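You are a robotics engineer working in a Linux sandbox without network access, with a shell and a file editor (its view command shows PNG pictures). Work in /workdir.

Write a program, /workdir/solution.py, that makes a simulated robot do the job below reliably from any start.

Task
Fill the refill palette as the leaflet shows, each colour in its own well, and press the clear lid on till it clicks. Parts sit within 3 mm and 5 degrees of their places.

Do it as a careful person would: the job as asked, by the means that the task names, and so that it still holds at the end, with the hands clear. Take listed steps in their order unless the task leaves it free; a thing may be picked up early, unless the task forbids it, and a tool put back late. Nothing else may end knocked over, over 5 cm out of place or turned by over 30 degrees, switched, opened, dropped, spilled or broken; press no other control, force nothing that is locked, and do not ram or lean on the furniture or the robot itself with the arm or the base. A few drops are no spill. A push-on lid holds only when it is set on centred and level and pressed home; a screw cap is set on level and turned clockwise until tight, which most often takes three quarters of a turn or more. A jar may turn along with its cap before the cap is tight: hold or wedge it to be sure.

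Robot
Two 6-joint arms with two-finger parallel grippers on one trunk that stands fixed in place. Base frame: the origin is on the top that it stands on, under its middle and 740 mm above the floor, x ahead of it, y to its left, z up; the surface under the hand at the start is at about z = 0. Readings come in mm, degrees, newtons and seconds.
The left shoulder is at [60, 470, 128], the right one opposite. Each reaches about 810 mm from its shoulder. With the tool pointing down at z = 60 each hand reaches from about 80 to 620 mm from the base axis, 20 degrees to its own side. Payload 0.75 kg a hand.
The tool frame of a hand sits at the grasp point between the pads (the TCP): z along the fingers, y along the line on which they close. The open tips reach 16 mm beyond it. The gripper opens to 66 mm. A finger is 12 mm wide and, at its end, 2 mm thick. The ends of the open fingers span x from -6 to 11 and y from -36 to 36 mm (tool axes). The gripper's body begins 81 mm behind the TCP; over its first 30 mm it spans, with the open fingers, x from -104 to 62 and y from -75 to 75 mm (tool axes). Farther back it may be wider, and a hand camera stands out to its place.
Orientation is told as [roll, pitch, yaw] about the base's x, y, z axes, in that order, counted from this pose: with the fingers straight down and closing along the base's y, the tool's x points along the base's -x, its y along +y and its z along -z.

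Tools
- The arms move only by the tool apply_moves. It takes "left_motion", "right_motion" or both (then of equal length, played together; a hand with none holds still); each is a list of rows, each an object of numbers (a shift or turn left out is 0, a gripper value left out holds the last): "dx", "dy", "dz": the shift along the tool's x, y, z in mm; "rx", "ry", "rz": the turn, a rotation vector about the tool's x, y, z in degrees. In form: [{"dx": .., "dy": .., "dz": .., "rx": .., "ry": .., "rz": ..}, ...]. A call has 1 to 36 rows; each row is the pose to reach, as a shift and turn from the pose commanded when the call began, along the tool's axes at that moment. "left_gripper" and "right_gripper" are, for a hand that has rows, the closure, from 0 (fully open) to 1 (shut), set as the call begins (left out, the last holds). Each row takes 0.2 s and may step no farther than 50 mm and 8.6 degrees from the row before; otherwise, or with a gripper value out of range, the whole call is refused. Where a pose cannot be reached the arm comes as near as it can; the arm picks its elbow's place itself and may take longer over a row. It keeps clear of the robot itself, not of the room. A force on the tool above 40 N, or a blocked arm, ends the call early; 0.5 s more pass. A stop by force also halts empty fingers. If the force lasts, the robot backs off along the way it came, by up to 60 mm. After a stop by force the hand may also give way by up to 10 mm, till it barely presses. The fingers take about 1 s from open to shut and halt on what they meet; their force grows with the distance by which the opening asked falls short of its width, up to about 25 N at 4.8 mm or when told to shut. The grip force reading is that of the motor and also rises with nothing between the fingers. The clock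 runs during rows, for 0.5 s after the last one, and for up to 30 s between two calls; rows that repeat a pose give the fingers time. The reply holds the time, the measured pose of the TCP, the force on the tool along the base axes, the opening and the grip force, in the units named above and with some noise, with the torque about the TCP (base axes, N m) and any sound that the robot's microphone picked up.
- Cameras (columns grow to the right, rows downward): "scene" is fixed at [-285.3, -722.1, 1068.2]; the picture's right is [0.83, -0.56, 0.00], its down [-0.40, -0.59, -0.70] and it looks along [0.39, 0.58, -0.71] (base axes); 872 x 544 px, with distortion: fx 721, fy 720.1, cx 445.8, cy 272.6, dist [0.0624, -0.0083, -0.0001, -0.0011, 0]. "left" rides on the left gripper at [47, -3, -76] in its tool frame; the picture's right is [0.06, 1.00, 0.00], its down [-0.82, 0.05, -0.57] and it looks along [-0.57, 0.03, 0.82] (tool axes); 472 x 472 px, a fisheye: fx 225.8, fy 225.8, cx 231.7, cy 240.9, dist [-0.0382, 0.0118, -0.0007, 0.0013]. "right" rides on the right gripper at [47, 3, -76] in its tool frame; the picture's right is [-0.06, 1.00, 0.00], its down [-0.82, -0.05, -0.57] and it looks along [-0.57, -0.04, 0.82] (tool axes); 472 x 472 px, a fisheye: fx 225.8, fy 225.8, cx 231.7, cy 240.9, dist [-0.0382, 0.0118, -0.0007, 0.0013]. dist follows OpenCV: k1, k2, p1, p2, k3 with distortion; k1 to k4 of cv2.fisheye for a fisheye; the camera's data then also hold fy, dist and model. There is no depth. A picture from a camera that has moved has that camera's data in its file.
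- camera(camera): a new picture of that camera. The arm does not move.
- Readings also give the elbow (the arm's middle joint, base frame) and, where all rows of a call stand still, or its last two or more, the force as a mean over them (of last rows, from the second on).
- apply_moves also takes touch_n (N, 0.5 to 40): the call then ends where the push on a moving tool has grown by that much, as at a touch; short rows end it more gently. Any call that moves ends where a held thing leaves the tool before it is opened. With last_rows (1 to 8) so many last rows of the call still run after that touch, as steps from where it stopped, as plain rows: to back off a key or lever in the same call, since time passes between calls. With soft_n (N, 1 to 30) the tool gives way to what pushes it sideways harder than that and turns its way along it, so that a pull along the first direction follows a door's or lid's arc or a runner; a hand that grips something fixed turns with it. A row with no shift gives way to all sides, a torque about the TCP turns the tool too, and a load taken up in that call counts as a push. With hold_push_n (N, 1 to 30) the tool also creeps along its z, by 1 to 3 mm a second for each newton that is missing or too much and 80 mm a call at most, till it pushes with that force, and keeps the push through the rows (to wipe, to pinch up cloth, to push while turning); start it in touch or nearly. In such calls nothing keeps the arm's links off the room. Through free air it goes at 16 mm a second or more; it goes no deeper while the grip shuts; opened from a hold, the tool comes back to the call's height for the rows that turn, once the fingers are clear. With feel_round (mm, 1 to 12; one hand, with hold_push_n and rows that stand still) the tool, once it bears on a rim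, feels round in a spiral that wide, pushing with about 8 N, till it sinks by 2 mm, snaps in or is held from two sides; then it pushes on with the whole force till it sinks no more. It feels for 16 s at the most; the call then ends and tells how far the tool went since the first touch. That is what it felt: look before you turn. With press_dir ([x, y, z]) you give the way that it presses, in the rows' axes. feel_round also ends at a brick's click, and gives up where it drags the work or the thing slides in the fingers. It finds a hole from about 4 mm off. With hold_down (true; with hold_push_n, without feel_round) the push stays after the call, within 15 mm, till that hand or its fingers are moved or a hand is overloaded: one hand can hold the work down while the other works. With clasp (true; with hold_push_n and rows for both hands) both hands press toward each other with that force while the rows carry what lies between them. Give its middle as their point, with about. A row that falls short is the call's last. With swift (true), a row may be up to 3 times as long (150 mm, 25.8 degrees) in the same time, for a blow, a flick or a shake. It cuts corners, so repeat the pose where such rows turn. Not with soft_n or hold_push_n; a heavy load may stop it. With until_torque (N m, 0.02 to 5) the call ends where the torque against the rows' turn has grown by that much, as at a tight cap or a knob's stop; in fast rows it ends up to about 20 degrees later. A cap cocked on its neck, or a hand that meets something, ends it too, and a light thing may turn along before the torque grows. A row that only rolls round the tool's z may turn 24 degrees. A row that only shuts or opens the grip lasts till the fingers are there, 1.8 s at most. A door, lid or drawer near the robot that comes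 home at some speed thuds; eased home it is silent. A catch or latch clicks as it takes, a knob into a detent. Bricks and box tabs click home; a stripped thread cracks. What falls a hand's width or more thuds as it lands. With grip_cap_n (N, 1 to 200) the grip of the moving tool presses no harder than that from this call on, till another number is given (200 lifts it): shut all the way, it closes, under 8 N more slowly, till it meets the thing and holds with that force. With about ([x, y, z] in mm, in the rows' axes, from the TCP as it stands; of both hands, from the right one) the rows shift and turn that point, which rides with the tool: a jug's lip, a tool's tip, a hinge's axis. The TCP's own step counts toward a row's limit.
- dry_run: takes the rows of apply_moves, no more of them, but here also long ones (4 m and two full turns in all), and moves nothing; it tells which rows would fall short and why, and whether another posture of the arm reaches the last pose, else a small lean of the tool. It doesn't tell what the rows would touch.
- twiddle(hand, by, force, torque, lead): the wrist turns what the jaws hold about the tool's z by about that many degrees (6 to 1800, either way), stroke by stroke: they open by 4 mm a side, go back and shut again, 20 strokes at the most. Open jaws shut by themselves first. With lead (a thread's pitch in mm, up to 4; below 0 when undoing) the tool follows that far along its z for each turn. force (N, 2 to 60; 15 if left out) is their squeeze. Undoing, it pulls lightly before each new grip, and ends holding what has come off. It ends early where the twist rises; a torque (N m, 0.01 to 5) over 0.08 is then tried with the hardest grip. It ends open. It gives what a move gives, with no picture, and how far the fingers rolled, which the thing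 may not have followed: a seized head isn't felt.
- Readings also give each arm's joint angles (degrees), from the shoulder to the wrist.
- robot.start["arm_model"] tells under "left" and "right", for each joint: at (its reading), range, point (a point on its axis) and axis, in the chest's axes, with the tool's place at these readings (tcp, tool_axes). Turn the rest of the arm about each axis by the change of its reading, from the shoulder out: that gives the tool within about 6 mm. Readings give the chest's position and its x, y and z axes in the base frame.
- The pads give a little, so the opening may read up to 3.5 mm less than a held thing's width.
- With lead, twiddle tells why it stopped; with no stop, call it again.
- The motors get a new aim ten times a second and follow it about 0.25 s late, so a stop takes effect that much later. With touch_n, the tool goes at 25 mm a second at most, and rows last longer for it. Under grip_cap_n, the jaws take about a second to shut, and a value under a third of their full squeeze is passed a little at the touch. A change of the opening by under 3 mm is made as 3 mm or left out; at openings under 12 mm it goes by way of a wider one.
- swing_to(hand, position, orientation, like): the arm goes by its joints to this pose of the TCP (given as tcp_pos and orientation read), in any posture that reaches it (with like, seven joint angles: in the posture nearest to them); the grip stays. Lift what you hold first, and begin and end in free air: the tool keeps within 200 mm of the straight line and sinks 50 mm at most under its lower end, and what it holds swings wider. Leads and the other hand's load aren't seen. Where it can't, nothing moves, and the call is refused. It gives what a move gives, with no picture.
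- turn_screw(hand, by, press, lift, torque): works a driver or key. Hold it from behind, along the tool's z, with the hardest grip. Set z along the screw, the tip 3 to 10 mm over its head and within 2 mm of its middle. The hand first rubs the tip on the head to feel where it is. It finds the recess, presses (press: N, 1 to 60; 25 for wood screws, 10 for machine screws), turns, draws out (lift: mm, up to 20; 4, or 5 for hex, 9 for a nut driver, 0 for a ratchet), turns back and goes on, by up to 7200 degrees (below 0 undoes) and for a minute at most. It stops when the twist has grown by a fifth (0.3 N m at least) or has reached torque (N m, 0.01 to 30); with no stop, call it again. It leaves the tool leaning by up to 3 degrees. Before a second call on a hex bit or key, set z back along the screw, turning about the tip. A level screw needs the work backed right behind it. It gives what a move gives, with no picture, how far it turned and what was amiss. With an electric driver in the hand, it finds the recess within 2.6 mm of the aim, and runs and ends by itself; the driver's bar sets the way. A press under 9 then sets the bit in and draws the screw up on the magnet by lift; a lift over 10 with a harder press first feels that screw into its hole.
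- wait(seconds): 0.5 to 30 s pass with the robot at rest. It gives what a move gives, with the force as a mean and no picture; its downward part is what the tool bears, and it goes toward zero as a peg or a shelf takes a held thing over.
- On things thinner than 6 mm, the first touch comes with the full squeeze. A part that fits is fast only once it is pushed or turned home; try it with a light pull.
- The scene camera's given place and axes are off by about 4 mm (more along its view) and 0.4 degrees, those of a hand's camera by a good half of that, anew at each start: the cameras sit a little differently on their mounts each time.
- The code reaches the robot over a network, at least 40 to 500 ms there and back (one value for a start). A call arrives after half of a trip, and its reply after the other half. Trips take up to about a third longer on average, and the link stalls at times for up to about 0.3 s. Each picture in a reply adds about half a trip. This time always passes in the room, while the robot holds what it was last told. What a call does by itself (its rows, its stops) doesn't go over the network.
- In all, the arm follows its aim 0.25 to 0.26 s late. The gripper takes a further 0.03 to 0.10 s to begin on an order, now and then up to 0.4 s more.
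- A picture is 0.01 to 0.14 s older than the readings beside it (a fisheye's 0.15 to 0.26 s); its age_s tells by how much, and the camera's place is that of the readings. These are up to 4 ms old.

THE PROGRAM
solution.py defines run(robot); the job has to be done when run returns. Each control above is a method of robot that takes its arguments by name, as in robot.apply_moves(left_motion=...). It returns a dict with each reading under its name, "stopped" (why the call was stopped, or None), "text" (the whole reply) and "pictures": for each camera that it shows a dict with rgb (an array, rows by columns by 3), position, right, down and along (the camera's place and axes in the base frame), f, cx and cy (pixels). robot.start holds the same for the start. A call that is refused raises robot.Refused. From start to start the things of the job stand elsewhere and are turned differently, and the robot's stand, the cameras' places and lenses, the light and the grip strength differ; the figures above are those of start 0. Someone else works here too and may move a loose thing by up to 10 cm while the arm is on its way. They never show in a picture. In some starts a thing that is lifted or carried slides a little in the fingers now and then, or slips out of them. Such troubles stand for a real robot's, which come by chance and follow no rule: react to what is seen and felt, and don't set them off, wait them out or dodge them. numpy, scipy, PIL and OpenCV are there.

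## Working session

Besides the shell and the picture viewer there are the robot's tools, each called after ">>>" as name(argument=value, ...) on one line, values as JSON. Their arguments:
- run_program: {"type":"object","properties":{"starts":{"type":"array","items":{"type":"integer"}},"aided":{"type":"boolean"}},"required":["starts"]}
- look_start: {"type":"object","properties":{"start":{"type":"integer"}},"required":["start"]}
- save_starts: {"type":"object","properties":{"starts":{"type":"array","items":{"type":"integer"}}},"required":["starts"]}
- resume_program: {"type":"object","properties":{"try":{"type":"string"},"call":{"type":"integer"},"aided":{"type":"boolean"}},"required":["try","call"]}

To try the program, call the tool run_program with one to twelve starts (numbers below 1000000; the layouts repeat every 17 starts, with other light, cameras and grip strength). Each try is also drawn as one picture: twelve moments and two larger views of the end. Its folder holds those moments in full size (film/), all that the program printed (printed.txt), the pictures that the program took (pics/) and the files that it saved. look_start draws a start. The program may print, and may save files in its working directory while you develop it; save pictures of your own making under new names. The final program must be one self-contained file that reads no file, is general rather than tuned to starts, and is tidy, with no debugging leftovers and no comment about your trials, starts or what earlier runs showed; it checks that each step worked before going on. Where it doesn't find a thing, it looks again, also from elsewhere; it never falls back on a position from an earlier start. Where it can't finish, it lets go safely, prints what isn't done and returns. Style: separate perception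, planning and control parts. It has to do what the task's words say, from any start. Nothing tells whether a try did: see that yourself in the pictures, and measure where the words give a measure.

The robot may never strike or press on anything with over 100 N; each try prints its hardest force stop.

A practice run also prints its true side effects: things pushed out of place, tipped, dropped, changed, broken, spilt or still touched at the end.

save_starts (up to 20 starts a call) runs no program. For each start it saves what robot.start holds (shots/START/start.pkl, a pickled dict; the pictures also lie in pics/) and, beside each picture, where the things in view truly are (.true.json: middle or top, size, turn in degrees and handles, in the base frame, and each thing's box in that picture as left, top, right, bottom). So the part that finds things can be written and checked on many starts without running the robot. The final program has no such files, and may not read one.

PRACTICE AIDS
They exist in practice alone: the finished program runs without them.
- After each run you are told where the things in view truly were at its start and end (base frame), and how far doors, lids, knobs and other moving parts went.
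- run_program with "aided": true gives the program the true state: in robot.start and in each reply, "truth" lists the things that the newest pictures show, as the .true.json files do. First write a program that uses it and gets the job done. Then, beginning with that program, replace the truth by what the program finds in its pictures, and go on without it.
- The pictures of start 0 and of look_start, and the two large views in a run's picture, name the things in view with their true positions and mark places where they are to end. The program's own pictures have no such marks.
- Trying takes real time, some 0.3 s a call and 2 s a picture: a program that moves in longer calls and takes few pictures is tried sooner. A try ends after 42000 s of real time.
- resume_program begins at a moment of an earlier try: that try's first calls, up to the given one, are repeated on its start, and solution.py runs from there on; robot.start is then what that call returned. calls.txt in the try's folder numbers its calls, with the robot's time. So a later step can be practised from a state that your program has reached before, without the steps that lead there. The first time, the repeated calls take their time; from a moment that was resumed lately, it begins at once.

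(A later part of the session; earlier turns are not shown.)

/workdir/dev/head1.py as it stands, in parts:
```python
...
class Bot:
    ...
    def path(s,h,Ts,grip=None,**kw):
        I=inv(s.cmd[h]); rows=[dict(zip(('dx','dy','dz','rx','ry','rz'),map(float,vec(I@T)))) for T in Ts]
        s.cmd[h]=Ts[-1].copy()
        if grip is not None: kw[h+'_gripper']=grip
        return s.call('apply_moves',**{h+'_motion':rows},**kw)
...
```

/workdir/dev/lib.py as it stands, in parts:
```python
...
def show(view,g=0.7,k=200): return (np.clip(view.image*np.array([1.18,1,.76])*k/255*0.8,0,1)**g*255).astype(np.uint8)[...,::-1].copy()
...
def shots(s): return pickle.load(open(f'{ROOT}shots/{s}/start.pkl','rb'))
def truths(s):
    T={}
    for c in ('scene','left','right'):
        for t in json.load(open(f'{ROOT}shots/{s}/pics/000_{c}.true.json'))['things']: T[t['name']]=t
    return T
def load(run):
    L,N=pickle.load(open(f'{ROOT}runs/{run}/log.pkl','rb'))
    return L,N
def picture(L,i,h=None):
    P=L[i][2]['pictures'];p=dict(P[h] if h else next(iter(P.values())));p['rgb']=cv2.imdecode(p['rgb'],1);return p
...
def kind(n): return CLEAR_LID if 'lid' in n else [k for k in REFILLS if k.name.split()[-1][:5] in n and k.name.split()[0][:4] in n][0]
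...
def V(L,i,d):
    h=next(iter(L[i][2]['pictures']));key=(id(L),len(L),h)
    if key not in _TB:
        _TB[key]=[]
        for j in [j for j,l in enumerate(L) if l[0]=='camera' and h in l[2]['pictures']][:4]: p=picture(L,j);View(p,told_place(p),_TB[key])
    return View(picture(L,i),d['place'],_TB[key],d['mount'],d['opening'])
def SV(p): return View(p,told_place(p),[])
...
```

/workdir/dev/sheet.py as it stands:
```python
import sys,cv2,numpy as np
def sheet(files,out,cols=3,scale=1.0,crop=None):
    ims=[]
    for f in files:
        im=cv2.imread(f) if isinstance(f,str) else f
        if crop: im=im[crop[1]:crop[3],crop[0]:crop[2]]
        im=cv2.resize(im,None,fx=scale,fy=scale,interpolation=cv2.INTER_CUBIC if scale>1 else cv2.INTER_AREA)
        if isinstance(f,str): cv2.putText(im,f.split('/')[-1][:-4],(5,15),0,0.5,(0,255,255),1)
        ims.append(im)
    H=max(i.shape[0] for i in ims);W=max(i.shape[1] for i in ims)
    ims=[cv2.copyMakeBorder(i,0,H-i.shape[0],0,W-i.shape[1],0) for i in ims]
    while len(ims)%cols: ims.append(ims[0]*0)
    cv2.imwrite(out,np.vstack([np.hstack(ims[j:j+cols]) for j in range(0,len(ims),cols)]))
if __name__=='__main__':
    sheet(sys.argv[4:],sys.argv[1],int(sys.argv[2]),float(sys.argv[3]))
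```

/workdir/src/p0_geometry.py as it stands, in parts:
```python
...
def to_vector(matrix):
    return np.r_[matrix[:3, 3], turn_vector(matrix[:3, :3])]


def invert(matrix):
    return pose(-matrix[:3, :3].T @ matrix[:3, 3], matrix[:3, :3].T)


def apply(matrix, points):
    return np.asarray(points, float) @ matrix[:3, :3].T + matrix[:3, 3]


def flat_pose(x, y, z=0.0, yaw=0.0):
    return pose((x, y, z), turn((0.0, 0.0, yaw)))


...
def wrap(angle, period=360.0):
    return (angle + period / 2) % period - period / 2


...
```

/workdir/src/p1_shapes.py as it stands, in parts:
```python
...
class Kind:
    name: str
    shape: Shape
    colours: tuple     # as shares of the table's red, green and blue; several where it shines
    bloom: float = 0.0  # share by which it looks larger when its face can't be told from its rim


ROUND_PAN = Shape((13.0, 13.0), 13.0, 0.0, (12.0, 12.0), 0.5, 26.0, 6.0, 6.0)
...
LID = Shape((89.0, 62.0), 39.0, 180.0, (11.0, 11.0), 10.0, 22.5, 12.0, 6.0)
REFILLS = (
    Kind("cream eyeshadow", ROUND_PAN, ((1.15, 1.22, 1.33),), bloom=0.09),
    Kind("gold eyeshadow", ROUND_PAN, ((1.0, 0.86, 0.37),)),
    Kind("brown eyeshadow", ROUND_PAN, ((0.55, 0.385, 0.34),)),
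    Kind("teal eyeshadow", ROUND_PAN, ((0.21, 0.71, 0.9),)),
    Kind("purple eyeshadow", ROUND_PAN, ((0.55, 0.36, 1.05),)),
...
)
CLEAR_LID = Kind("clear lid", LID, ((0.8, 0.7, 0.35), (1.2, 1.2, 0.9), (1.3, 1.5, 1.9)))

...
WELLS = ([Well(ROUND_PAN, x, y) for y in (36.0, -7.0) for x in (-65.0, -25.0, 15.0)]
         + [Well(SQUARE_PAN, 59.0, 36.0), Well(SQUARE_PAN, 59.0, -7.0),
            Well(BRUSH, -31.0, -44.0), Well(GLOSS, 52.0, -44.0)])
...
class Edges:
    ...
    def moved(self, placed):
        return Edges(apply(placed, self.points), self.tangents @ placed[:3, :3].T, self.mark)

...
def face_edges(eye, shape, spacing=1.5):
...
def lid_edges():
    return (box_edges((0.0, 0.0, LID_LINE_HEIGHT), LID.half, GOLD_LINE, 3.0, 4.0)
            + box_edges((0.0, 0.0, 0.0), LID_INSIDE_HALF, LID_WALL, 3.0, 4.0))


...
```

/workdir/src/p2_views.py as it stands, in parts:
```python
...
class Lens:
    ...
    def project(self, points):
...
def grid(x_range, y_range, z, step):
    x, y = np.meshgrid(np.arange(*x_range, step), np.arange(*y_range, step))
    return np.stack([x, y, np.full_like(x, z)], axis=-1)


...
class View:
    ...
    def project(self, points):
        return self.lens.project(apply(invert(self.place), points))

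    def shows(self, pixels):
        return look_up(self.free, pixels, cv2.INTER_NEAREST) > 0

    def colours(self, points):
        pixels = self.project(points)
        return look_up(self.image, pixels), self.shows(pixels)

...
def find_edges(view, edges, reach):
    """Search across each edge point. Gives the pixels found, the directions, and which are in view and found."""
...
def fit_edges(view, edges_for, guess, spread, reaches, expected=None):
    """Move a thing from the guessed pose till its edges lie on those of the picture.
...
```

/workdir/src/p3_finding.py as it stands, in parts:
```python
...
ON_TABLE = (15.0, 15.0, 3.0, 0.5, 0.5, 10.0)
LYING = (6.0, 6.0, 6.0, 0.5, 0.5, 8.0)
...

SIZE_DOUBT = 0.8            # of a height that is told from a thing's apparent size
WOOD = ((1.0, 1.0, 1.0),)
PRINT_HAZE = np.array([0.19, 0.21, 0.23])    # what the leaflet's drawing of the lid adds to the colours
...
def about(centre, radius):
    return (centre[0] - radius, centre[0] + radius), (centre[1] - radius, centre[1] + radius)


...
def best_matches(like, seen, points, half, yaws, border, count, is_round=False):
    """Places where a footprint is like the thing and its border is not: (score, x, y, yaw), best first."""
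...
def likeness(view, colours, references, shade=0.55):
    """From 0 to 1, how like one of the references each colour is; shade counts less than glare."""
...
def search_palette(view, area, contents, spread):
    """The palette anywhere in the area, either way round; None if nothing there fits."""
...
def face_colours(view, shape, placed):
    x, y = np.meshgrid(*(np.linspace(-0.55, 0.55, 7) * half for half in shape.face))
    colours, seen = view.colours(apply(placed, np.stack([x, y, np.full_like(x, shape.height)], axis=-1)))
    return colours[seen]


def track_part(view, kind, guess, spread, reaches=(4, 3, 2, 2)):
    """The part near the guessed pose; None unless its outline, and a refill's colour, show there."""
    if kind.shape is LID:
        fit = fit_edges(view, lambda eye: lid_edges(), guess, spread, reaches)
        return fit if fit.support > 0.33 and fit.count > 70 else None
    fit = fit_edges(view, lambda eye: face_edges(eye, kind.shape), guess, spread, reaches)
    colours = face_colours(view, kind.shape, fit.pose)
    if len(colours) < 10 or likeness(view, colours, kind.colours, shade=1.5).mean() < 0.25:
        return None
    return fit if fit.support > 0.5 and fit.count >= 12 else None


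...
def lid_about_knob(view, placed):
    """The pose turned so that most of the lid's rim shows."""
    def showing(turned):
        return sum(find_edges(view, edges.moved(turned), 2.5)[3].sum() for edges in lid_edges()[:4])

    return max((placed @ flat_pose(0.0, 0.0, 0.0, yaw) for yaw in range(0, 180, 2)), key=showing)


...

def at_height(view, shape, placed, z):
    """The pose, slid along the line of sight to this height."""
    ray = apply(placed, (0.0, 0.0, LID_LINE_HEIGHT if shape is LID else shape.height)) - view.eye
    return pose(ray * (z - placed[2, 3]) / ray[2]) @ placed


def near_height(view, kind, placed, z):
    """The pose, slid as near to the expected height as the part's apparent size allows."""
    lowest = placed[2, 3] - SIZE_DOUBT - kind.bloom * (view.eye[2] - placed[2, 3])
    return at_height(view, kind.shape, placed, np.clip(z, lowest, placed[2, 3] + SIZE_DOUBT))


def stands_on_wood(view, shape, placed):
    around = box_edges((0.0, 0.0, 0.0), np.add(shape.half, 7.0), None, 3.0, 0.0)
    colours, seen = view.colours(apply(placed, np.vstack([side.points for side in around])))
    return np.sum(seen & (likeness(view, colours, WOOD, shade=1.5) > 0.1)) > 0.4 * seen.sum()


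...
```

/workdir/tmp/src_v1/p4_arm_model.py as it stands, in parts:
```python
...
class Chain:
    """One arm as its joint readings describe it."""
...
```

View /workdir/tmp/a.png

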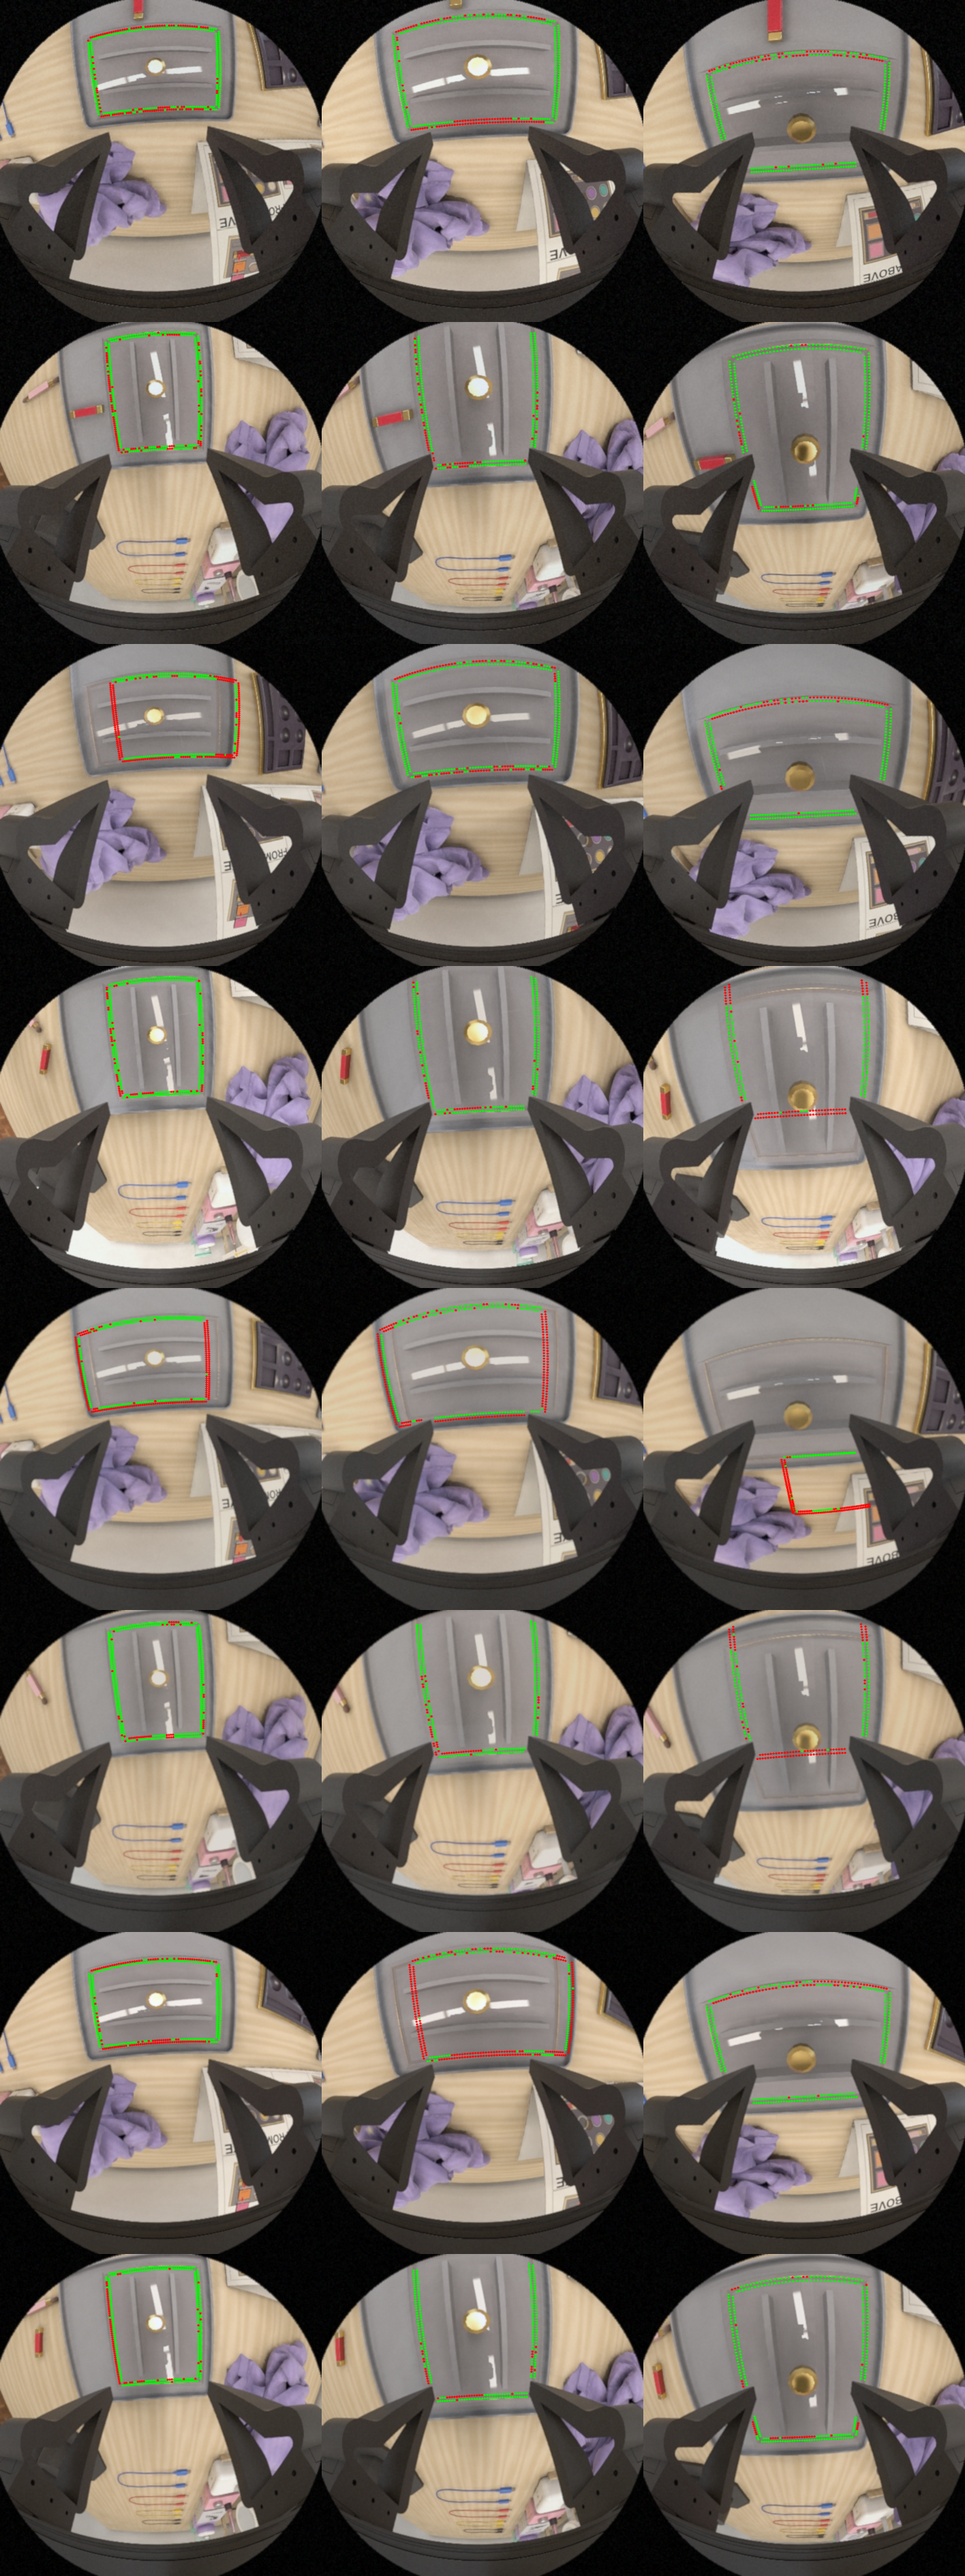

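```bash
cd /workdir && cat > dev/x9.py <<'P'
# knob as a disc that stands out
import sys;sys.path.insert(0,'/workdir/dev')
from lib import *
import time
def standing_out(colours):
    around=cv2.medianBlur(np.uint8(np.clip(colours*100,0,255)),37)/100
    return np.clip(np.linalg.norm(colours-around,axis=-1)/(0.2*np.linalg.norm(around,axis=-1)+.02),0,1)
def knobs(v,area,floor,n):
    pts=grid(*area,floor+39-3,1.5);c,seen=v.colours(pts)
    return [(s,flat_pose(x,y,floor,0)) for s,x,y,yaw in best_matches(standing_out(c),seen,pts,LID.face,np.zeros(1),7.,n,True)]
def rim(v,g):
    g=lid_about_knob(v,g);f=fit_edges(v,lambda e:lid_edges(),g,LYING,(5,4,3,2,2) if v.lens.fisheye else (2,2));return f
for r in [f'013_start{s}' for s in (1,5,8,12)]+['014_start8']:
    L,N=load(r);print(r)
    for i,tag,d in N:
        if tag in('lid_high','lid_look','lid_hover'):
            v=V(L,i,d);G=d['lid'];m=knobs(v,about(G[:3,3],150),8.,4)
            print('  ',tag,[(round(s,2),int(np.linalg.norm(g[:2,3]-G[:2,3])),rim(v,g).count) for s,g in m])
WORK=((20.,420.),(-340.,460.))
S=[(f'shot{s}',s,shots(s)['pictures']['scene']) for s in range(17)]
for r in ('013_start1','013_start5','013_start8','013_start12','012_start7'):
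    L,N=load(r);i=[j for j,l in enumerate(L) if l[0]=='camera'][0];S.append((r,int(r.split('start')[1]),picture(L,i)))
ims=[]
for n,s,p in S:
    v=SV(p);t=truths(s)['clear palette lid'];c=np.array(t['centre'][:2]);m=knobs(v,WORK,8.,16)
    o=[(j,round(s,2),int(np.linalg.norm(g[:2,3]-c)),rim(v,g).count) for j,(s,g) in enumerate(m)]
    print(n,'true',[x for x in o if x[2]<30][:1],'others',sorted([x[3] for x in o if x[2]>=30])[-3:],face_colours(v,LID,[g for (s,g),x in zip(m,o) if x[2]<30][0]).mean(0) if any(x[2]<30 for x in o) else '')
    px=v.project(np.array([*c,20.])).astype(int);ims.append(cv2.copyMakeBorder(show(v),70,70,80,80,0)[px[1]:px[1]+140,px[0]:px[0]+160])
sheet(ims,'tmp/a.png',6,1.6)
P
python3 dev/x9.py
```

```text
013_start1
   lid_high [(0.57, 2, 255), (0.55, 143, 62), (0.45, 62, 71), (0.45, 70, 36)]
   lid_look [(0.55, 2, 258), (0.53, 111, 41), (0.48, 135, 45), (0.45, 111, 32)]
   lid_hover [(0.54, 77, 34), (0.54, 2, 223), (0.49, 98, 38), (0.46, 128, 28)]
   lid_high [(0.5, 136, 39), (0.48, 151, 64), (0.47, 74, 87), (0.46, 2, 276)]
   lid_look [(0.48, 84, 40), (0.45, 2, 204), (0.45, 81, 37), (0.45, 67, 71)]
   lid_hover [(0.55, 78, 34), (0.5, 64, 98), (0.46, 3, 276), (0.46, 112, 27)]
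013_start5
   lid_high [(0.57, 161, 64), (0.5, 3, 273), (0.42, 104, 39), (0.39, 148, 40)]
   lid_look [(0.47, 3, 279), (0.45, 149, 87), (0.4, 90, 38), (0.4, 118, 24)]
   lid_hover [(0.6, 0, 227), (0.46, 97, 43), (0.43, 47, 36), (0.43, 158, 31)]
   lid_high [(0.51, 147, 102), (0.48, 3, 309), (0.44, 120, 35), (0.43, 152, 46)]
   lid_look [(0.54, 102, 18), (0.46, 3, 223), (0.41, 151, 39), (0.4, 87, 28)]
   lid_hover [(0.52, 76, 29), (0.47, 3, 275), (0.46, 105, 39), (0.43, 116, 24)]
013_start8
   lid_high [(0.52, 3, 271), (0.49, 134, 22), (0.46, 140, 46), (0.42, 154, 48)]
   lid_look [(0.5, 3, 268), (0.48, 136, 27), (0.43, 116, 30), (0.43, 112, 35)]
   lid_hover [(0.57, 1, 225), (0.46, 124, 16), (0.45, 117, 46), (0.42, 49, 32)]
   lid_high [(0.51, 3, 325), (0.47, 133, 51), (0.46, 130, 32), (0.44, 68, 136)]
   lid_look [(0.64, 147, 78), (0.48, 3, 218), (0.45, 87, 22), (0.44, 107, 21)]
   lid_hover [(0.54, 77, 18), (0.54, 138, 14), (0.47, 100, 21), (0.47, 4, 272)]
013_start12
   lid_high [(0.57, 0, 254), (0.47, 136, 46), (0.45, 123, 32), (0.44, 61, 121)]
   lid_look [(0.52, 0, 246), (0.52, 109, 34), (0.41, 129, 44), (0.41, 111, 36)]
   lid_hover [(0.49, 1, 227), (0.45, 126, 15), (0.45, 137, 16), (0.4, 135, 49)]
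   lid_high [(0.49, 138, 40), (0.48, 117, 42), (0.48, 1, 297), (0.45, 90, 86)]
   lid_look [(0.46, 150, 87), (0.46, 0, 221), (0.42, 85, 63), (0.41, 128, 21)]
   lid_hover [(0.54, 149, 70), (0.52, 78, 18), (0.51, 1, 281), (0.48, 64, 48)]
014_start8
   lid_look [(0.49, 3, 268), (0.47, 135, 22), (0.46, 114, 14), (0.43, 117, 22)]
   lid_hover [(0.53, 1, 225), (0.46, 125, 12), (0.44, 111, 35), (0.43, 47, 65)]
shot0 true [] others [93, 102, 143] 
shot1 true [] others [78, 80, 85] 
shot2 true [] others [91, 113, 120] 
shot3 true [(7, 0.51, 2, 201)] others [77, 85, 106] [0.98 1.02 0.75]
shot4 true [(12, 0.47, 12, 270)] others [85, 91, 100] [0.85 0.84 0.63]
shot5 true [(14, 0.48, 14, 73)] others [80, 87, 93] [0.84 0.83 0.65]
shot6 true [] others [92, 101, 102] 
shot7 true [(10, 0.48, 2, 133)] others [85, 95, 120] [1.07 1.01 0.73]
shot8 true [] others [75, 93, 98] 
shot9 true [(9, 0.48, 16, 130)] others [76, 90, 159] [0.63 0.66 0.56]
shot10 true [(9, 0.49, 10, 231)] others [63, 70, 72] [0.85 0.79 0.56]
shot11 true [(1, 0.56, 12, 165)] others [84, 109, 133] [1.07 1.01 0.73]
shot12 true [] others [101, 109, 115] 
shot13 true [(10, 0.48, 5, 79)] others [65, 87, 117] [1.01 0.95 0.68]
shot14 true [] others [76, 81, 115] 
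shot15 true [(9, 0.52, 0, 256)] others [79, 85, 88] [0.96 0.97 0.71]
shot16 true [(14, 0.48, 3, 181)] others [90, 109, 134] [0.98 0.91 0.64]
013_start1 true [(14, 0.47, 9, 258)] others [69, 70, 83] [0.92 0.88 0.64]
013_start5 true [(8, 0.5, 14, 292)] others [58, 85, 99] [1.07 1.04 0.75]
013_start8 true [] others [75, 76, 87] 
013_start12 true [(15, 0.46, 13, 291)] others [60, 63, 92] [1.   0.99 0.77]
012_start7 true [(10, 0.48, 1, 288)] others [89, 95, 127] [0.9  0.84 0.61]
```

View /workdir/tmp/a.png

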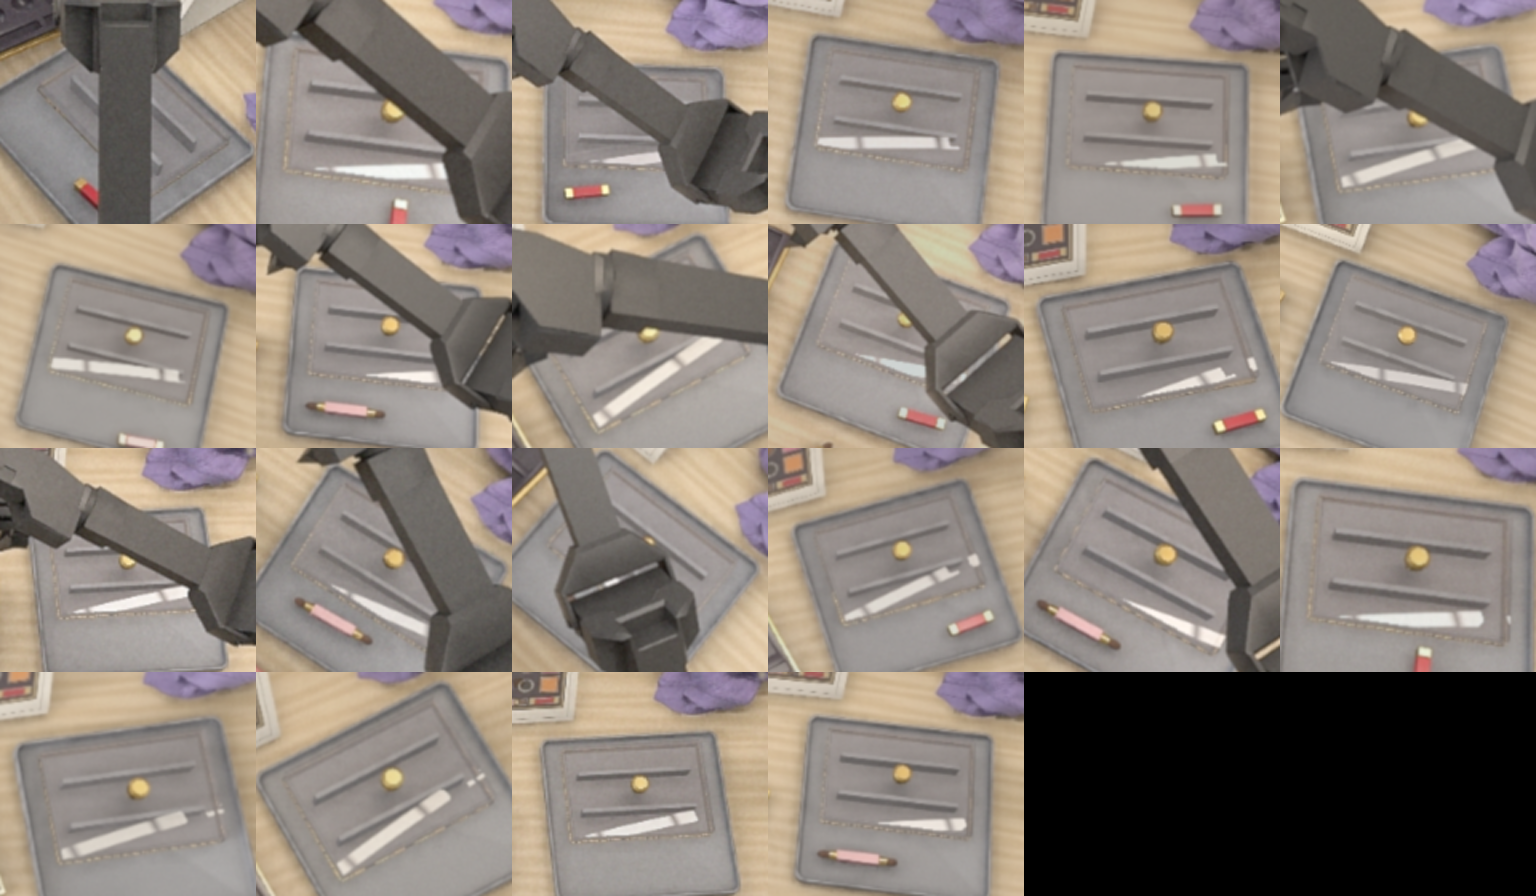

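```bash
cd /workdir && python3 - <<'P'
s=open('src/p1_shapes.py').read()
s=s.replace("((0.8, 0.7, 0.35), (1.2, 1.2, 0.9), (1.3, 1.5, 1.9))","((0.8, 0.7, 0.42), (1.0, 0.96, 0.7), (1.2, 1.3, 1.05), (1.2, 1.4, 1.4), (1.2, 1.45, 1.8))")
s=s.replace("""    colours: tuple     # as shares of the table's red, green and blue; several where it shines
    bloom: float = 0.0  # share by which it looks larger when its face can't be told from its rim
""","""    colours: tuple     # as shares of the table's red, green and blue; several where it shines
""").replace(", bloom=0.09","")
open('src/p1_shapes.py','w').write(s)
s=open('src/p3_finding.py').read()
a=s.index('def track_part');b=s.index('def at_height')
s=s[:a]+'''def track_part(view, kind, guess, spread, reaches=(6, 4, 3, 2, 2)):
    """The part near the guessed pose; None unless its outline, and a refill's colour, show there."""
    if kind.shape is LID:
        fit = fit_edges(view, lambda eye: lid_edges(), guess, spread, reaches)
        return fit if fit.support > 0.35 and fit.count > 80 else None
    fit = fit_edges(view, lambda eye: face_edges(eye, kind.shape), guess, spread, reaches)
    colours = face_colours(view, kind.shape, fit.pose)
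    if len(colours) < 10 or likeness(view, colours, kind.colours, shade=1.5).mean() < 0.25:
        return None
    return fit if fit.support > 0.45 and fit.count >= 12 else None


def standing_out(colours):
    """From 0 to 1, how much each colour of a map differs from the usual one around it."""
    usual = cv2.medianBlur(np.uint8(np.clip(100 * colours, 0, 255)), 37) / 100
    return np.clip(np.linalg.norm(colours - usual, axis=-1) / (0.25 * np.linalg.norm(usual, axis=-1) + 0.02), 0.0, 1.0)


def part_matches(view, kind, area, floor, count):
    """Places where the part's top, or the lid's knob, might lie by its colour: (score, pose), best first."""
    shape = kind.shape
    points = grid(*area, floor + shape.height - shape.face_depth / 3, 1.5)
    colours, seen = view.colours(points)
    like = likeness(view, colours, kind.colours) * (standing_out(colours) if shape is LID else 1.0)
    is_round = shape in (ROUND_PAN, LID)
    yaws = np.zeros(1) if is_round else np.arange(0.0, shape.period, 10.0)
    matches = best_matches(like, seen, points, shape.face, yaws, 7.0, count, is_round)
    return [(score, flat_pose(x, y, floor, yaw)) for score, x, y, yaw in matches if score > 0.12]


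def lid_about_knob(view, placed):
    """The pose turned so that most of the lid's rim shows."""
    def showing(turned):
        return sum(find_edges(view, edges.moved(turned), 2.5)[3].sum() for edges in lid_edges())

    return max((placed @ flat_pose(0.0, 0.0, 0.0, yaw) for yaw in range(0, 180, 2)), key=showing)


def shows_whole(shape, fit):
    """Whether a long thing's ends show, so that the fit can't have slid along it."""
    if shape is LID:
        return fit.count > 130 and np.sort(np.maximum(fit.shares[:4], fit.shares[4:]))[1] > 0.4
    return shape.period != 180.0 or min(fit.shares[:2]) > 0.25


def search_part(view, kind, area, floor, allowed):
    """The part anywhere in the area, lying at about this height; None if it doesn't show."""
    best_score, best = 0.0, None
    for score, guess in part_matches(view, kind, area, floor, 5):
        if score > best_score and allowed(guess):
            guess = lid_about_knob(view, guess) if kind.shape is LID else guess
            fit = track_part(view, kind, guess, LYING, (5, 4, 3, 2, 2) if view.lens.fisheye else (2, 2))
            if fit is not None and shows_whole(kind.shape, fit) and score * fit.support > best_score:
                best_score, best = score * fit.support, fit
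    return best


'''+s[b:]
a=s.index('def near_height');b=s.index('def stands_on_wood')
s=s[:a]+s[b:]
s=s.replace("SIZE_DOUBT = 0.8            # of a height that is told from a thing's apparent size\n","")
open('src/p3_finding.py','w').write(s)
P
cat > dev/x9.py <<'P'
import sys;sys.path.insert(0,'/workdir/dev')
from lib import *
import time
def e(G,f):
    if f is None: return None
    x=to_vector(invert(G)@f.pose);x[5]=wrap(x[5],180);return '%s %.2f %d'%(x[[0,1,2,5]].round(1),f.support,f.count)
for r in [f'013_start{s}' for s in (1,5,8,12)]:
    L,N=load(r);print(r)
    for i,tag,d in N:
        if tag in('lid_high','lid_look','lid_hover','lid_lifted'):
            v=V(L,i,d);G=d['lid'] if tag!='lid_lifted' else d['tool']@d['held'];m=part_matches(v,CLEAR_LID,about(G[:3,3],150),G[2,3],3);t0=time.time()
            print('  ',tag,[(round(s,2),int(np.linalg.norm(g[:2,3]-G[:2,3]))) for s,g in m],e(G,search_part(v,CLEAR_LID,about(G[:3,3],150),G[2,3],lambda g:True)),'%.1f'%(time.time()-t0))
WORK=((20.,420.),(-340.,460.))
S=[(f'shot{s}',s,shots(s)['pictures']['scene']) for s in range(17)]
for r in ('013_start1','013_start5','013_start8','013_start12','012_start7'):
    L,N=load(r);i=[j for j,l in enumerate(L) if l[0]=='camera'][0];S.append((r,int(r.split('start')[1]),picture(L,i)))
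for n,s,p in S:
    v=SV(p);T=truths(s);t=T['clear palette lid'];G=flat_pose(*t['centre'][:2],8,t['yaw']);m=part_matches(v,CLEAR_LID,WORK,8.,3)
    lid=search_part(v,CLEAR_LID,WORK,8.,lambda g:True)
    pal=search_palette(v,WORK,(WELLS,[]),ON_TABLE);tp=T['refill palette'];PT=flat_pose(*tp['centre'][:2],0,tp['yaw'])
    out=[]
    for k in REFILLS:
        t=[t for n_,t in T.items() if k.name.split()[-1][:5] in n_ and k.name.split()[0][:4] in n_]
        if not t or t[0]['centre'][1]<-500: continue
        mm=[(sc,np.linalg.norm(g[:2,3]-t[0]['centre'][:2])) for sc,g in part_matches(v,k,WORK,2.,6) if np.abs(apply(invert(PT),g[:3,3])[:2]/(100,73)).max()>1 and np.linalg.norm(g[:2,3]-G[:2,3])>75]
        rank=[j for j,(sc,dd) in enumerate(mm) if dd<25]
        if rank[:1]!=[0]: out.append('%s:%s'%(k.name[:4],(rank[:1],round(mm[0][0],2) if mm else None)))
        elif mm[0][0]<.3: out.append('%s~%.2f'%(k.name[:4],mm[0][0]))
    print(n,'lid',e(G,lid),'| pal',pal and '%s %.2f'%(to_vector(invert(PT)@pal.pose)[[0,1,5]].round(0),pal.support),out)
P
python3 dev/x9.py
```

```text
013_start1
   lid_high [(0.54, 2), (0.37, 60), (0.35, 42)] [-0.7  1.1 -0.5 -0.1] 0.68 255 0.6
   lid_look [(0.56, 2), (0.32, 47), (0.31, 120)] [-1.4  1.1  0.2 -0.1] 0.69 258 0.3
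   lid_hover [(0.58, 1), (0.3, 46), (0.3, 153)] [-0.5  0.7  0.8  0.2] 0.80 236 0.4
   lid_high [(0.5, 3), (0.4, 134), (0.39, 65)] [-1.3  0.6 -1.3 -0.1] 0.73 274 1.1
   lid_look [(0.56, 3), (0.28, 28), (0.23, 57)] [-1.9  1.5 -0.5 -0.1] 0.79 206 0.3
   lid_hover [(0.55, 2), (0.38, 119), (0.27, 55)] [-1.1  1.   0.1 -0.1] 0.87 275 0.3
   lid_lifted [(0.47, 98), (0.25, 10), (0.22, 54)] [-1.2 -3.8  0.7 -0.1] 0.70 169 1.6
013_start5
   lid_high [(0.53, 1), (0.33, 151), (0.3, 60)] [-0.1  1.7 -1.3  0.4] 0.72 270 0.3
   lid_look [(0.61, 1), (0.24, 31), (0.23, 46)] [ 0.1  2.1 -0.4  0.3] 0.74 280 0.3
   lid_hover [(0.71, 1), (0.39, 159), (0.36, 102)] [-0.1  1.7  0.1  0.2] 0.77 227 0.3
   lid_high [(0.56, 1), (0.53, 125), (0.35, 63)] [-1.   1.7 -1.7  0.3] 0.83 311 0.6
   lid_look [(0.61, 3), (0.23, 102), (0.22, 135)] [-0.7  1.9 -0.5  0.2] 0.85 223 0.3
   lid_hover [(0.63, 1), (0.55, 117), (0.27, 131)] [-0.3  2.  -0.2  0.3] 0.86 273 0.6
   lid_lifted [(0.55, 96), (0.48, 3), (0.2, 100)] [0.9 1.8 3.6 0.2] 0.73 177 0.6
013_start8
   lid_high [(0.46, 3), (0.4, 62), (0.4, 42)] [ 1.3  3.4 -2.   0.6] 0.72 270 1.8
   lid_look [(0.51, 3), (0.34, 126), (0.34, 35)] [ 0.1  3.2 -1.8  0.7] 0.71 268 0.3
   lid_hover [(0.6, 1), (0.4, 161), (0.38, 100)] [ 0.1  2.3 -0.6  0.8] 0.77 225 0.3
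   lid_high [(0.51, 4), (0.45, 65), (0.41, 120)] [ 0.5  3.5 -2.2  0.7] 0.86 325 0.6
   lid_look [(0.59, 3), (0.27, 100), (0.26, 28)] [ 0.4  3.  -2.   0.9] 0.81 218 0.3
   lid_hover [(0.57, 116), (0.53, 3), (0.35, 78)] [-0.1  3.  -1.3  0.8] 0.85 270 0.6
   lid_lifted [(0.56, 92), (0.44, 104), (0.31, 30)] None 1.5
013_start12
   lid_high [(0.5, 0), (0.33, 62), (0.32, 40)] [ 0.4  0.3 -0.4  0.5] 0.68 254 0.3
   lid_look [(0.53, 0), (0.3, 129), (0.27, 33)] [0.3 0.2 0.2 0.5] 0.65 246 0.3
   lid_hover [(0.69, 1), (0.34, 160), (0.27, 102)] [-0.7  0.1  0.8  0.3] 0.77 225 0.3
   lid_high [(0.45, 0), (0.37, 64), (0.36, 121)] [ 0.3 -0.1 -1.4  0.3] 0.79 297 1.1
   lid_look [(0.58, 0), (0.24, 28), (0.23, 57)] [-0.  -0.3 -0.7  0.2] 0.85 221 0.4
   lid_hover [(0.6, 1), (0.44, 116), (0.24, 55)] [-0.7  0.1  0.1  0.4] 0.88 281 0.3
   lid_lifted [(0.45, 94), (0.24, 100), (0.23, 1)] [-0.4  0.7  1.   0.5] 0.76 183 1.2
shot0 lid None | pal [2. 2. 0.] 0.62 []
shot1 lid None | pal [-1. -6. -0.] 0.69 []
shot2 lid None | pal [ 6. -9.  1.] 0.64 []
shot3 lid [  2.5  11.2 -12.2  -0.3] 0.80 302 | pal [ 2. -7. -0.] 0.63 []
shot4 lid [-4.4 -4.  -4.2  0.2] 0.74 278 | pal [-7. -5. -0.] 0.63 []
shot5 lid None | pal [-11.   0.  -0.] 0.69 []
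shot6 lid None | pal [ 3. -3. -0.] 0.53 ['lip :([], 0.27)']
shot7 lid None | pal [-1.  7.  0.] 0.72 []
shot8 lid None | pal [ 1. -3. -1.] 0.59 []
shot9 lid None | pal [-0. 14.  0.] 0.71 []
shot10 lid [ 7.5 -1.1 -8.  -0.2] 0.81 304 | pal [-1. -7.  0.] 0.68 []
shot11 lid [ -2.3  -1.5 -12.4   0.2] 0.58 219 | pal [ 3.  7. -0.] 0.75 []
shot12 lid None | pal [ 5.  5. -0.] 0.69 []
shot13 lid None | pal [-1.  4.  0.] 0.64 []
shot14 lid None | pal [-7.  7. -0.] 0.67 ['brus:([], 0.18)']
shot15 lid [ 3.7  7.  -5.3  0.4] 0.82 310 | pal [3. 5. 0.] 0.55 []
shot16 lid [2.5 2.2 2.4 0. ] 0.51 192 | pal [ 3.  2. -0.] 0.79 ['brus:([1], 0.5)', 'lip :([], 0.17)']
013_start1 lid [ 2.6 -3.  -4.  -0.2] 0.76 287 | pal [-1. -6. -0.] 0.66 []
013_start5 lid [  4.9  -7.6 -11.5   0.1] 0.78 293 | pal [-11.   0.  -0.] 0.73 []
013_start8 lid [ 3.7 -2.1 -4.8 -0.1] 0.76 287 | pal [ 1. -3. -1.] 0.59 ['lip :([], 0.22)']
013_start12 lid [ -3.    1.4 -17.2   0.1] 0.78 293 | pal [ 5.  5. -0.] 0.67 ['lip :([4], 0.2)']
012_start7 lid [ 2.   8.3 -2.1 -0.2] 0.77 288 | pal [-1.  7. -0.] 0.69 ['lip :([4], 0.21)']
```

```bash
cd /workdir && grep -n -i -B1 -A3 "leaflet" dev/j4.py | sed -n 1,40p; python3 - <<'P'
import sys;sys.path.insert(0,'/workdir/dev')
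from lib import *
print(truths(0)['refill tray'],truths(0)['lit mirror'] if 'lit mirror' in truths(0) else '',truths(0)['purple pyjama top'])
for s in range(17):
    T=truths(s);print(s,[(n[:6],t['centre'],t['size']) for n,t in T.items() if 'mirror' in n or 'pyj' in n])
S=shots(0);print(S.keys());c=Chain(S,'right');print(c.limits,c.points)
L,N=load('014_start1')
for l in L:
    if l[2].get('heard'): print(l[2]['heard'],type(l[2]['heard']),l[2]['text'][-300:])
print(L[5][2].keys())
P
```

```text
7-    S.palette=search_palette(v,WORK,WELLS,(15,15,3,.5,.5,10)).pose
8:    t=truth(rep,'leaflet') or dict(centre=[512,60,0],yaw=-90);S.leaflet=flat_pose(*t['centre'][:2],0,t['yaw'])@pose((0,-96,0),turn((60,0,0)))
9-    t=truth(rep,'clear');S.lid=flat_pose(*t['centre'][:2],8,t['yaw'])
10-    t=truth(rep,'refill pal');PT=flat_pose(*t['centre'][:2],0,t['yaw'])
11-    def go(a,g,below=20,**kw): a.travel(*route(S,a.tool,g,below),**kw)
--
13-    def rec(tag,**kw):
14:        v=a.look();note(tag,place=v.place,mount=a.mount,opening=a.opening,tool=a.tool,lid=S.lid,pal=S.palette,leaflet=S.leaflet,**kw);return v
15-    for k,(dy,z,back) in enumerate(((0,110,0),(80,75,30),(-80,90,50),(-20,60,80))):
16-        g=down_pose(*S.palette[:2,3],z,b+dy);g=pose(-back*turn((0,0,b))[:,0])@g@pose((-35,0,0))
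17-        while a.chain.room(g)<8: g=pose(-10*turn((0,0,b))[:,0])@g
--
23-    S.palette=flat_pose(*S.palette[:2,3],0,yaw_of(S.palette))
24:    D=S.palette@invert(PT);S.lid=D@S.lid;S.leaflet=D@S.leaflet
25-    print('shift',to_vector(D).round(1))
26:    spot=apply(S.leaflet,(120,70,0))
27-    for pitch,dist,yaw in ((35,110,10),(25,130,25)):
28-        R=turn((0,0,yaw))@turn((0,-pitch,0))@TOOL_DOWN
29:        g=pose(spot-R[:,2]*dist,R);print('read',g[:3,3].round(),a.chain.room(g),S.leaflet_gap(g))
30:        a.travel(raised(a.tool,40),g);rec('leaflet')
31-    a.travel(down_pose(280,-60,140,0))
32-    for yaw in (yaw_of(S.lid)+90,yaw_of(S.lid)):
33-        g=grasp_pose(S.lid,39-12,yaw)Traceback (most recent call last):
  File "<stdin>", line 3, in <module>
KeyError: 'refill tray'
```

```bash
cd /workdir; python3 - <<'P'
import sys;sys.path.insert(0,'/workdir/dev')
from lib import *
for s in range(17):
    T=truths(s);print(s,[(n[:8],t['centre'],t['size']) for n,t in T.items() if 'mirror' in n or 'pyj' in n or 'refill tray' in n])
S=shots(0);print(S.keys());c=Chain(S,'right');print(c.limits,c.points)
L,N=load('014_start1')
for l in L:
    if l[2].get('heard'): print(l[2]['heard'],type(l[2]['heard']),l[2]['text'][-300:])
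print(L[5][2].keys())
P
```

```text
0 []
1 [('refill t', [290.0, 289.0, 7.0], [220.0, 200.0, 14.0])]
2 [('refill t', [285.0, 285.0, 7.0], [220.0, 200.0, 14.0])]Traceback (most recent call last):
  File "<stdin>", line 4, in <module>
KeyError: 'size'
```

```bash
cd /workdir && python3 - <<'P'
import sys;sys.path.insert(0,'/workdir/dev')
from lib import *
for s in (3,4,6,10,11,15):
    T=truths(s);print(s,[{k:v for k,v in t.items() if k!='box'} for n,t in T.items() if 'mirror' in n or 'pyj' in n])
S=shots(0);print(list(S.keys()));c=Chain(S,'right');print(c.limits,c.points)
L,N=load('014_start1')
for l in L:
    if l[2].get('heard'): print(l[2]['heard'],type(l[2]['heard']),l[2]['text'][-200:])
print(list(L[5][2].keys()))
P
```

```text
3 [{'name': 'lit mirror', 'centre': [475.0, -542.0, 105.0], 'size': [98.0, 100.0, 209.0], 'yaw': -90.0, 'tilt': 0, 'foot_top_z': [0.0, 209.0]}, {'name': 'purple pyjama top', 'centre': [528.0, -353.0, 44.0], 'corners': [[443.0, -252.0, 2.0], [465.0, -428.0, 61.0], [618.0, -424.0, 3.0], [593.0, -205.0, 7.0]], 'top_z': 144.0, 'own_corners': [[622.0, -345.0, 4.0], [518.0, -371.0, 2.0], [609.0, -224.0, 12.0], [597.0, -412.0, 1.0]], 'lies_open': 0.12, 'neck': [418.0, -321.0, 4.0]}]
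4 [{'name': 'lit mirror', 'centre': [475.0, -542.0, 105.0], 'size': [98.0, 100.0, 209.0], 'yaw': -90.0, 'tilt': 0, 'foot_top_z': [0.0, 209.0]}, {'name': 'purple pyjama top', 'centre': [528.0, -353.0, 44.0], 'corners': [[443.0, -252.0, 2.0], [465.0, -428.0, 61.0], [618.0, -424.0, 3.0], [593.0, -205.0, 7.0]], 'top_z': 144.0, 'own_corners': [[622.0, -345.0, 4.0], [518.0, -371.0, 2.0], [609.0, -224.0, 12.0], [597.0, -412.0, 1.0]], 'lies_open': 0.12, 'neck': [418.0, -321.0, 4.0]}]
6 [{'name': 'lit mirror', 'centre': [475.0, -542.0, 105.0], 'size': [98.0, 100.0, 209.0], 'yaw': -90.0, 'tilt': 0, 'foot_top_z': [0.0, 209.0]}, {'name': 'purple pyjama top', 'centre': [528.0, -353.0, 44.0], 'corners': [[443.0, -252.0, 2.0], [465.0, -428.0, 61.0], [618.0, -424.0, 3.0], [593.0, -205.0, 7.0]], 'top_z': 144.0, 'own_corners': [[622.0, -345.0, 4.0], [518.0, -371.0, 2.0], [609.0, -224.0, 12.0], [597.0, -412.0, 1.0]], 'lies_open': 0.12, 'neck': [418.0, -321.0, 4.0]}]
10 [{'name': 'lit mirror', 'centre': [475.0, -542.0, 105.0], 'size': [98.0, 100.0, 209.0], 'yaw': -90.0, 'tilt': 0, 'foot_top_z': [0.0, 209.0]}, {'name': 'purple pyjama top', 'centre': [528.0, -353.0, 44.0], 'corners': [[443.0, -252.0, 2.0], [465.0, -428.0, 61.0], [618.0, -424.0, 3.0], [593.0, -205.0, 7.0]], 'top_z': 144.0, 'own_corners': [[622.0, -345.0, 4.0], [518.0, -371.0, 2.0], [609.0, -224.0, 12.0], [597.0, -412.0, 1.0]], 'lies_open': 0.12, 'neck': [418.0, -321.0, 4.0]}]
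11 [{'name': 'lit mirror', 'centre': [475.0, -542.0, 105.0], 'size': [98.0, 100.0, 209.0], 'yaw': -90.0, 'tilt': 0, 'foot_top_z': [0.0, 209.0]}, {'name': 'purple pyjama top', 'centre': [528.0, -353.0, 44.0], 'corners': [[443.0, -252.0, 2.0], [465.0, -428.0, 61.0], [618.0, -424.0, 3.0], [593.0, -205.0, 7.0]], 'top_z': 144.0, 'own_corners': [[622.0, -345.0, 4.0], [518.0, -371.0, 2.0], [609.0, -224.0, 12.0], [597.0, -412.0, 1.0]], 'lies_open': 0.12, 'neck': [418.0, -321.0, 4.0]}]
15 [{'name': 'lit mirror', 'centre': [475.0, -542.0, 105.0], 'size': [98.0, 100.0, 209.0], 'yaw': -90.0, 'tilt': 0, 'foot_top_z': [0.0, 209.0]}, {'name': 'purple pyjama top', 'centre': [528.0, -353.0, 44.0], 'corners': [[443.0, -252.0, 2.0], [465.0, -428.0, 61.0], [618.0, -424.0, 3.0], [593.0, -205.0, 7.0]], 'top_z': 144.0, 'own_corners': [[622.0, -345.0, 4.0], [518.0, -371.0, 2.0], [609.0, -224.0, 12.0], [597.0, -412.0, 1.0]], 'lies_open': 0.12, 'neck': [418.0, -321.0, 4.0]}]
['stopped', 'text', 'time_s', 'left_tcp_pos', 'left_orientation', 'left_force', 'left_wrist_torque', 'left_opening', 'left_finger_force', 'left_joint angles', 'left_elbow', 'right_tcp_pos', 'right_orientation', 'right_force', 'right_wrist_torque', 'right_opening', 'right_finger_force', 'right_joint angles', 'right_elbow', 'chest position', 'chest axes', 'pictures', 'arm_model']
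[[-175.  175.]
 [-104.   70.]
 [   2.  178.]
 [-175.  175.]
 [-105.  126.]
 [-175.  175.]] [[  60.29 -469.88   80.  ]
 [  60.29 -469.88  128.  ]
 [ 205.1  -249.32  282.7 ]
 [ 304.84  -97.38  366.3 ]
 [ 354.71  -21.46  408.  ]
 [ 353.51  -23.36  303.3 ]]
snap <class 'str'> 0, -246.0, 319.1]
right joints allow a turn about the tool's z of: [300.0, -40.0]
chest position: [-0.2, -0.0, 127.8]
chest axes: [[1.0, 0.0, 0.0001], [0.0, 1.0, 0.0], [-0.0001, 0.0, 1.0]]
heard: snap
['stopped', 'text', 'taken', 'truth', 'pictures']
```

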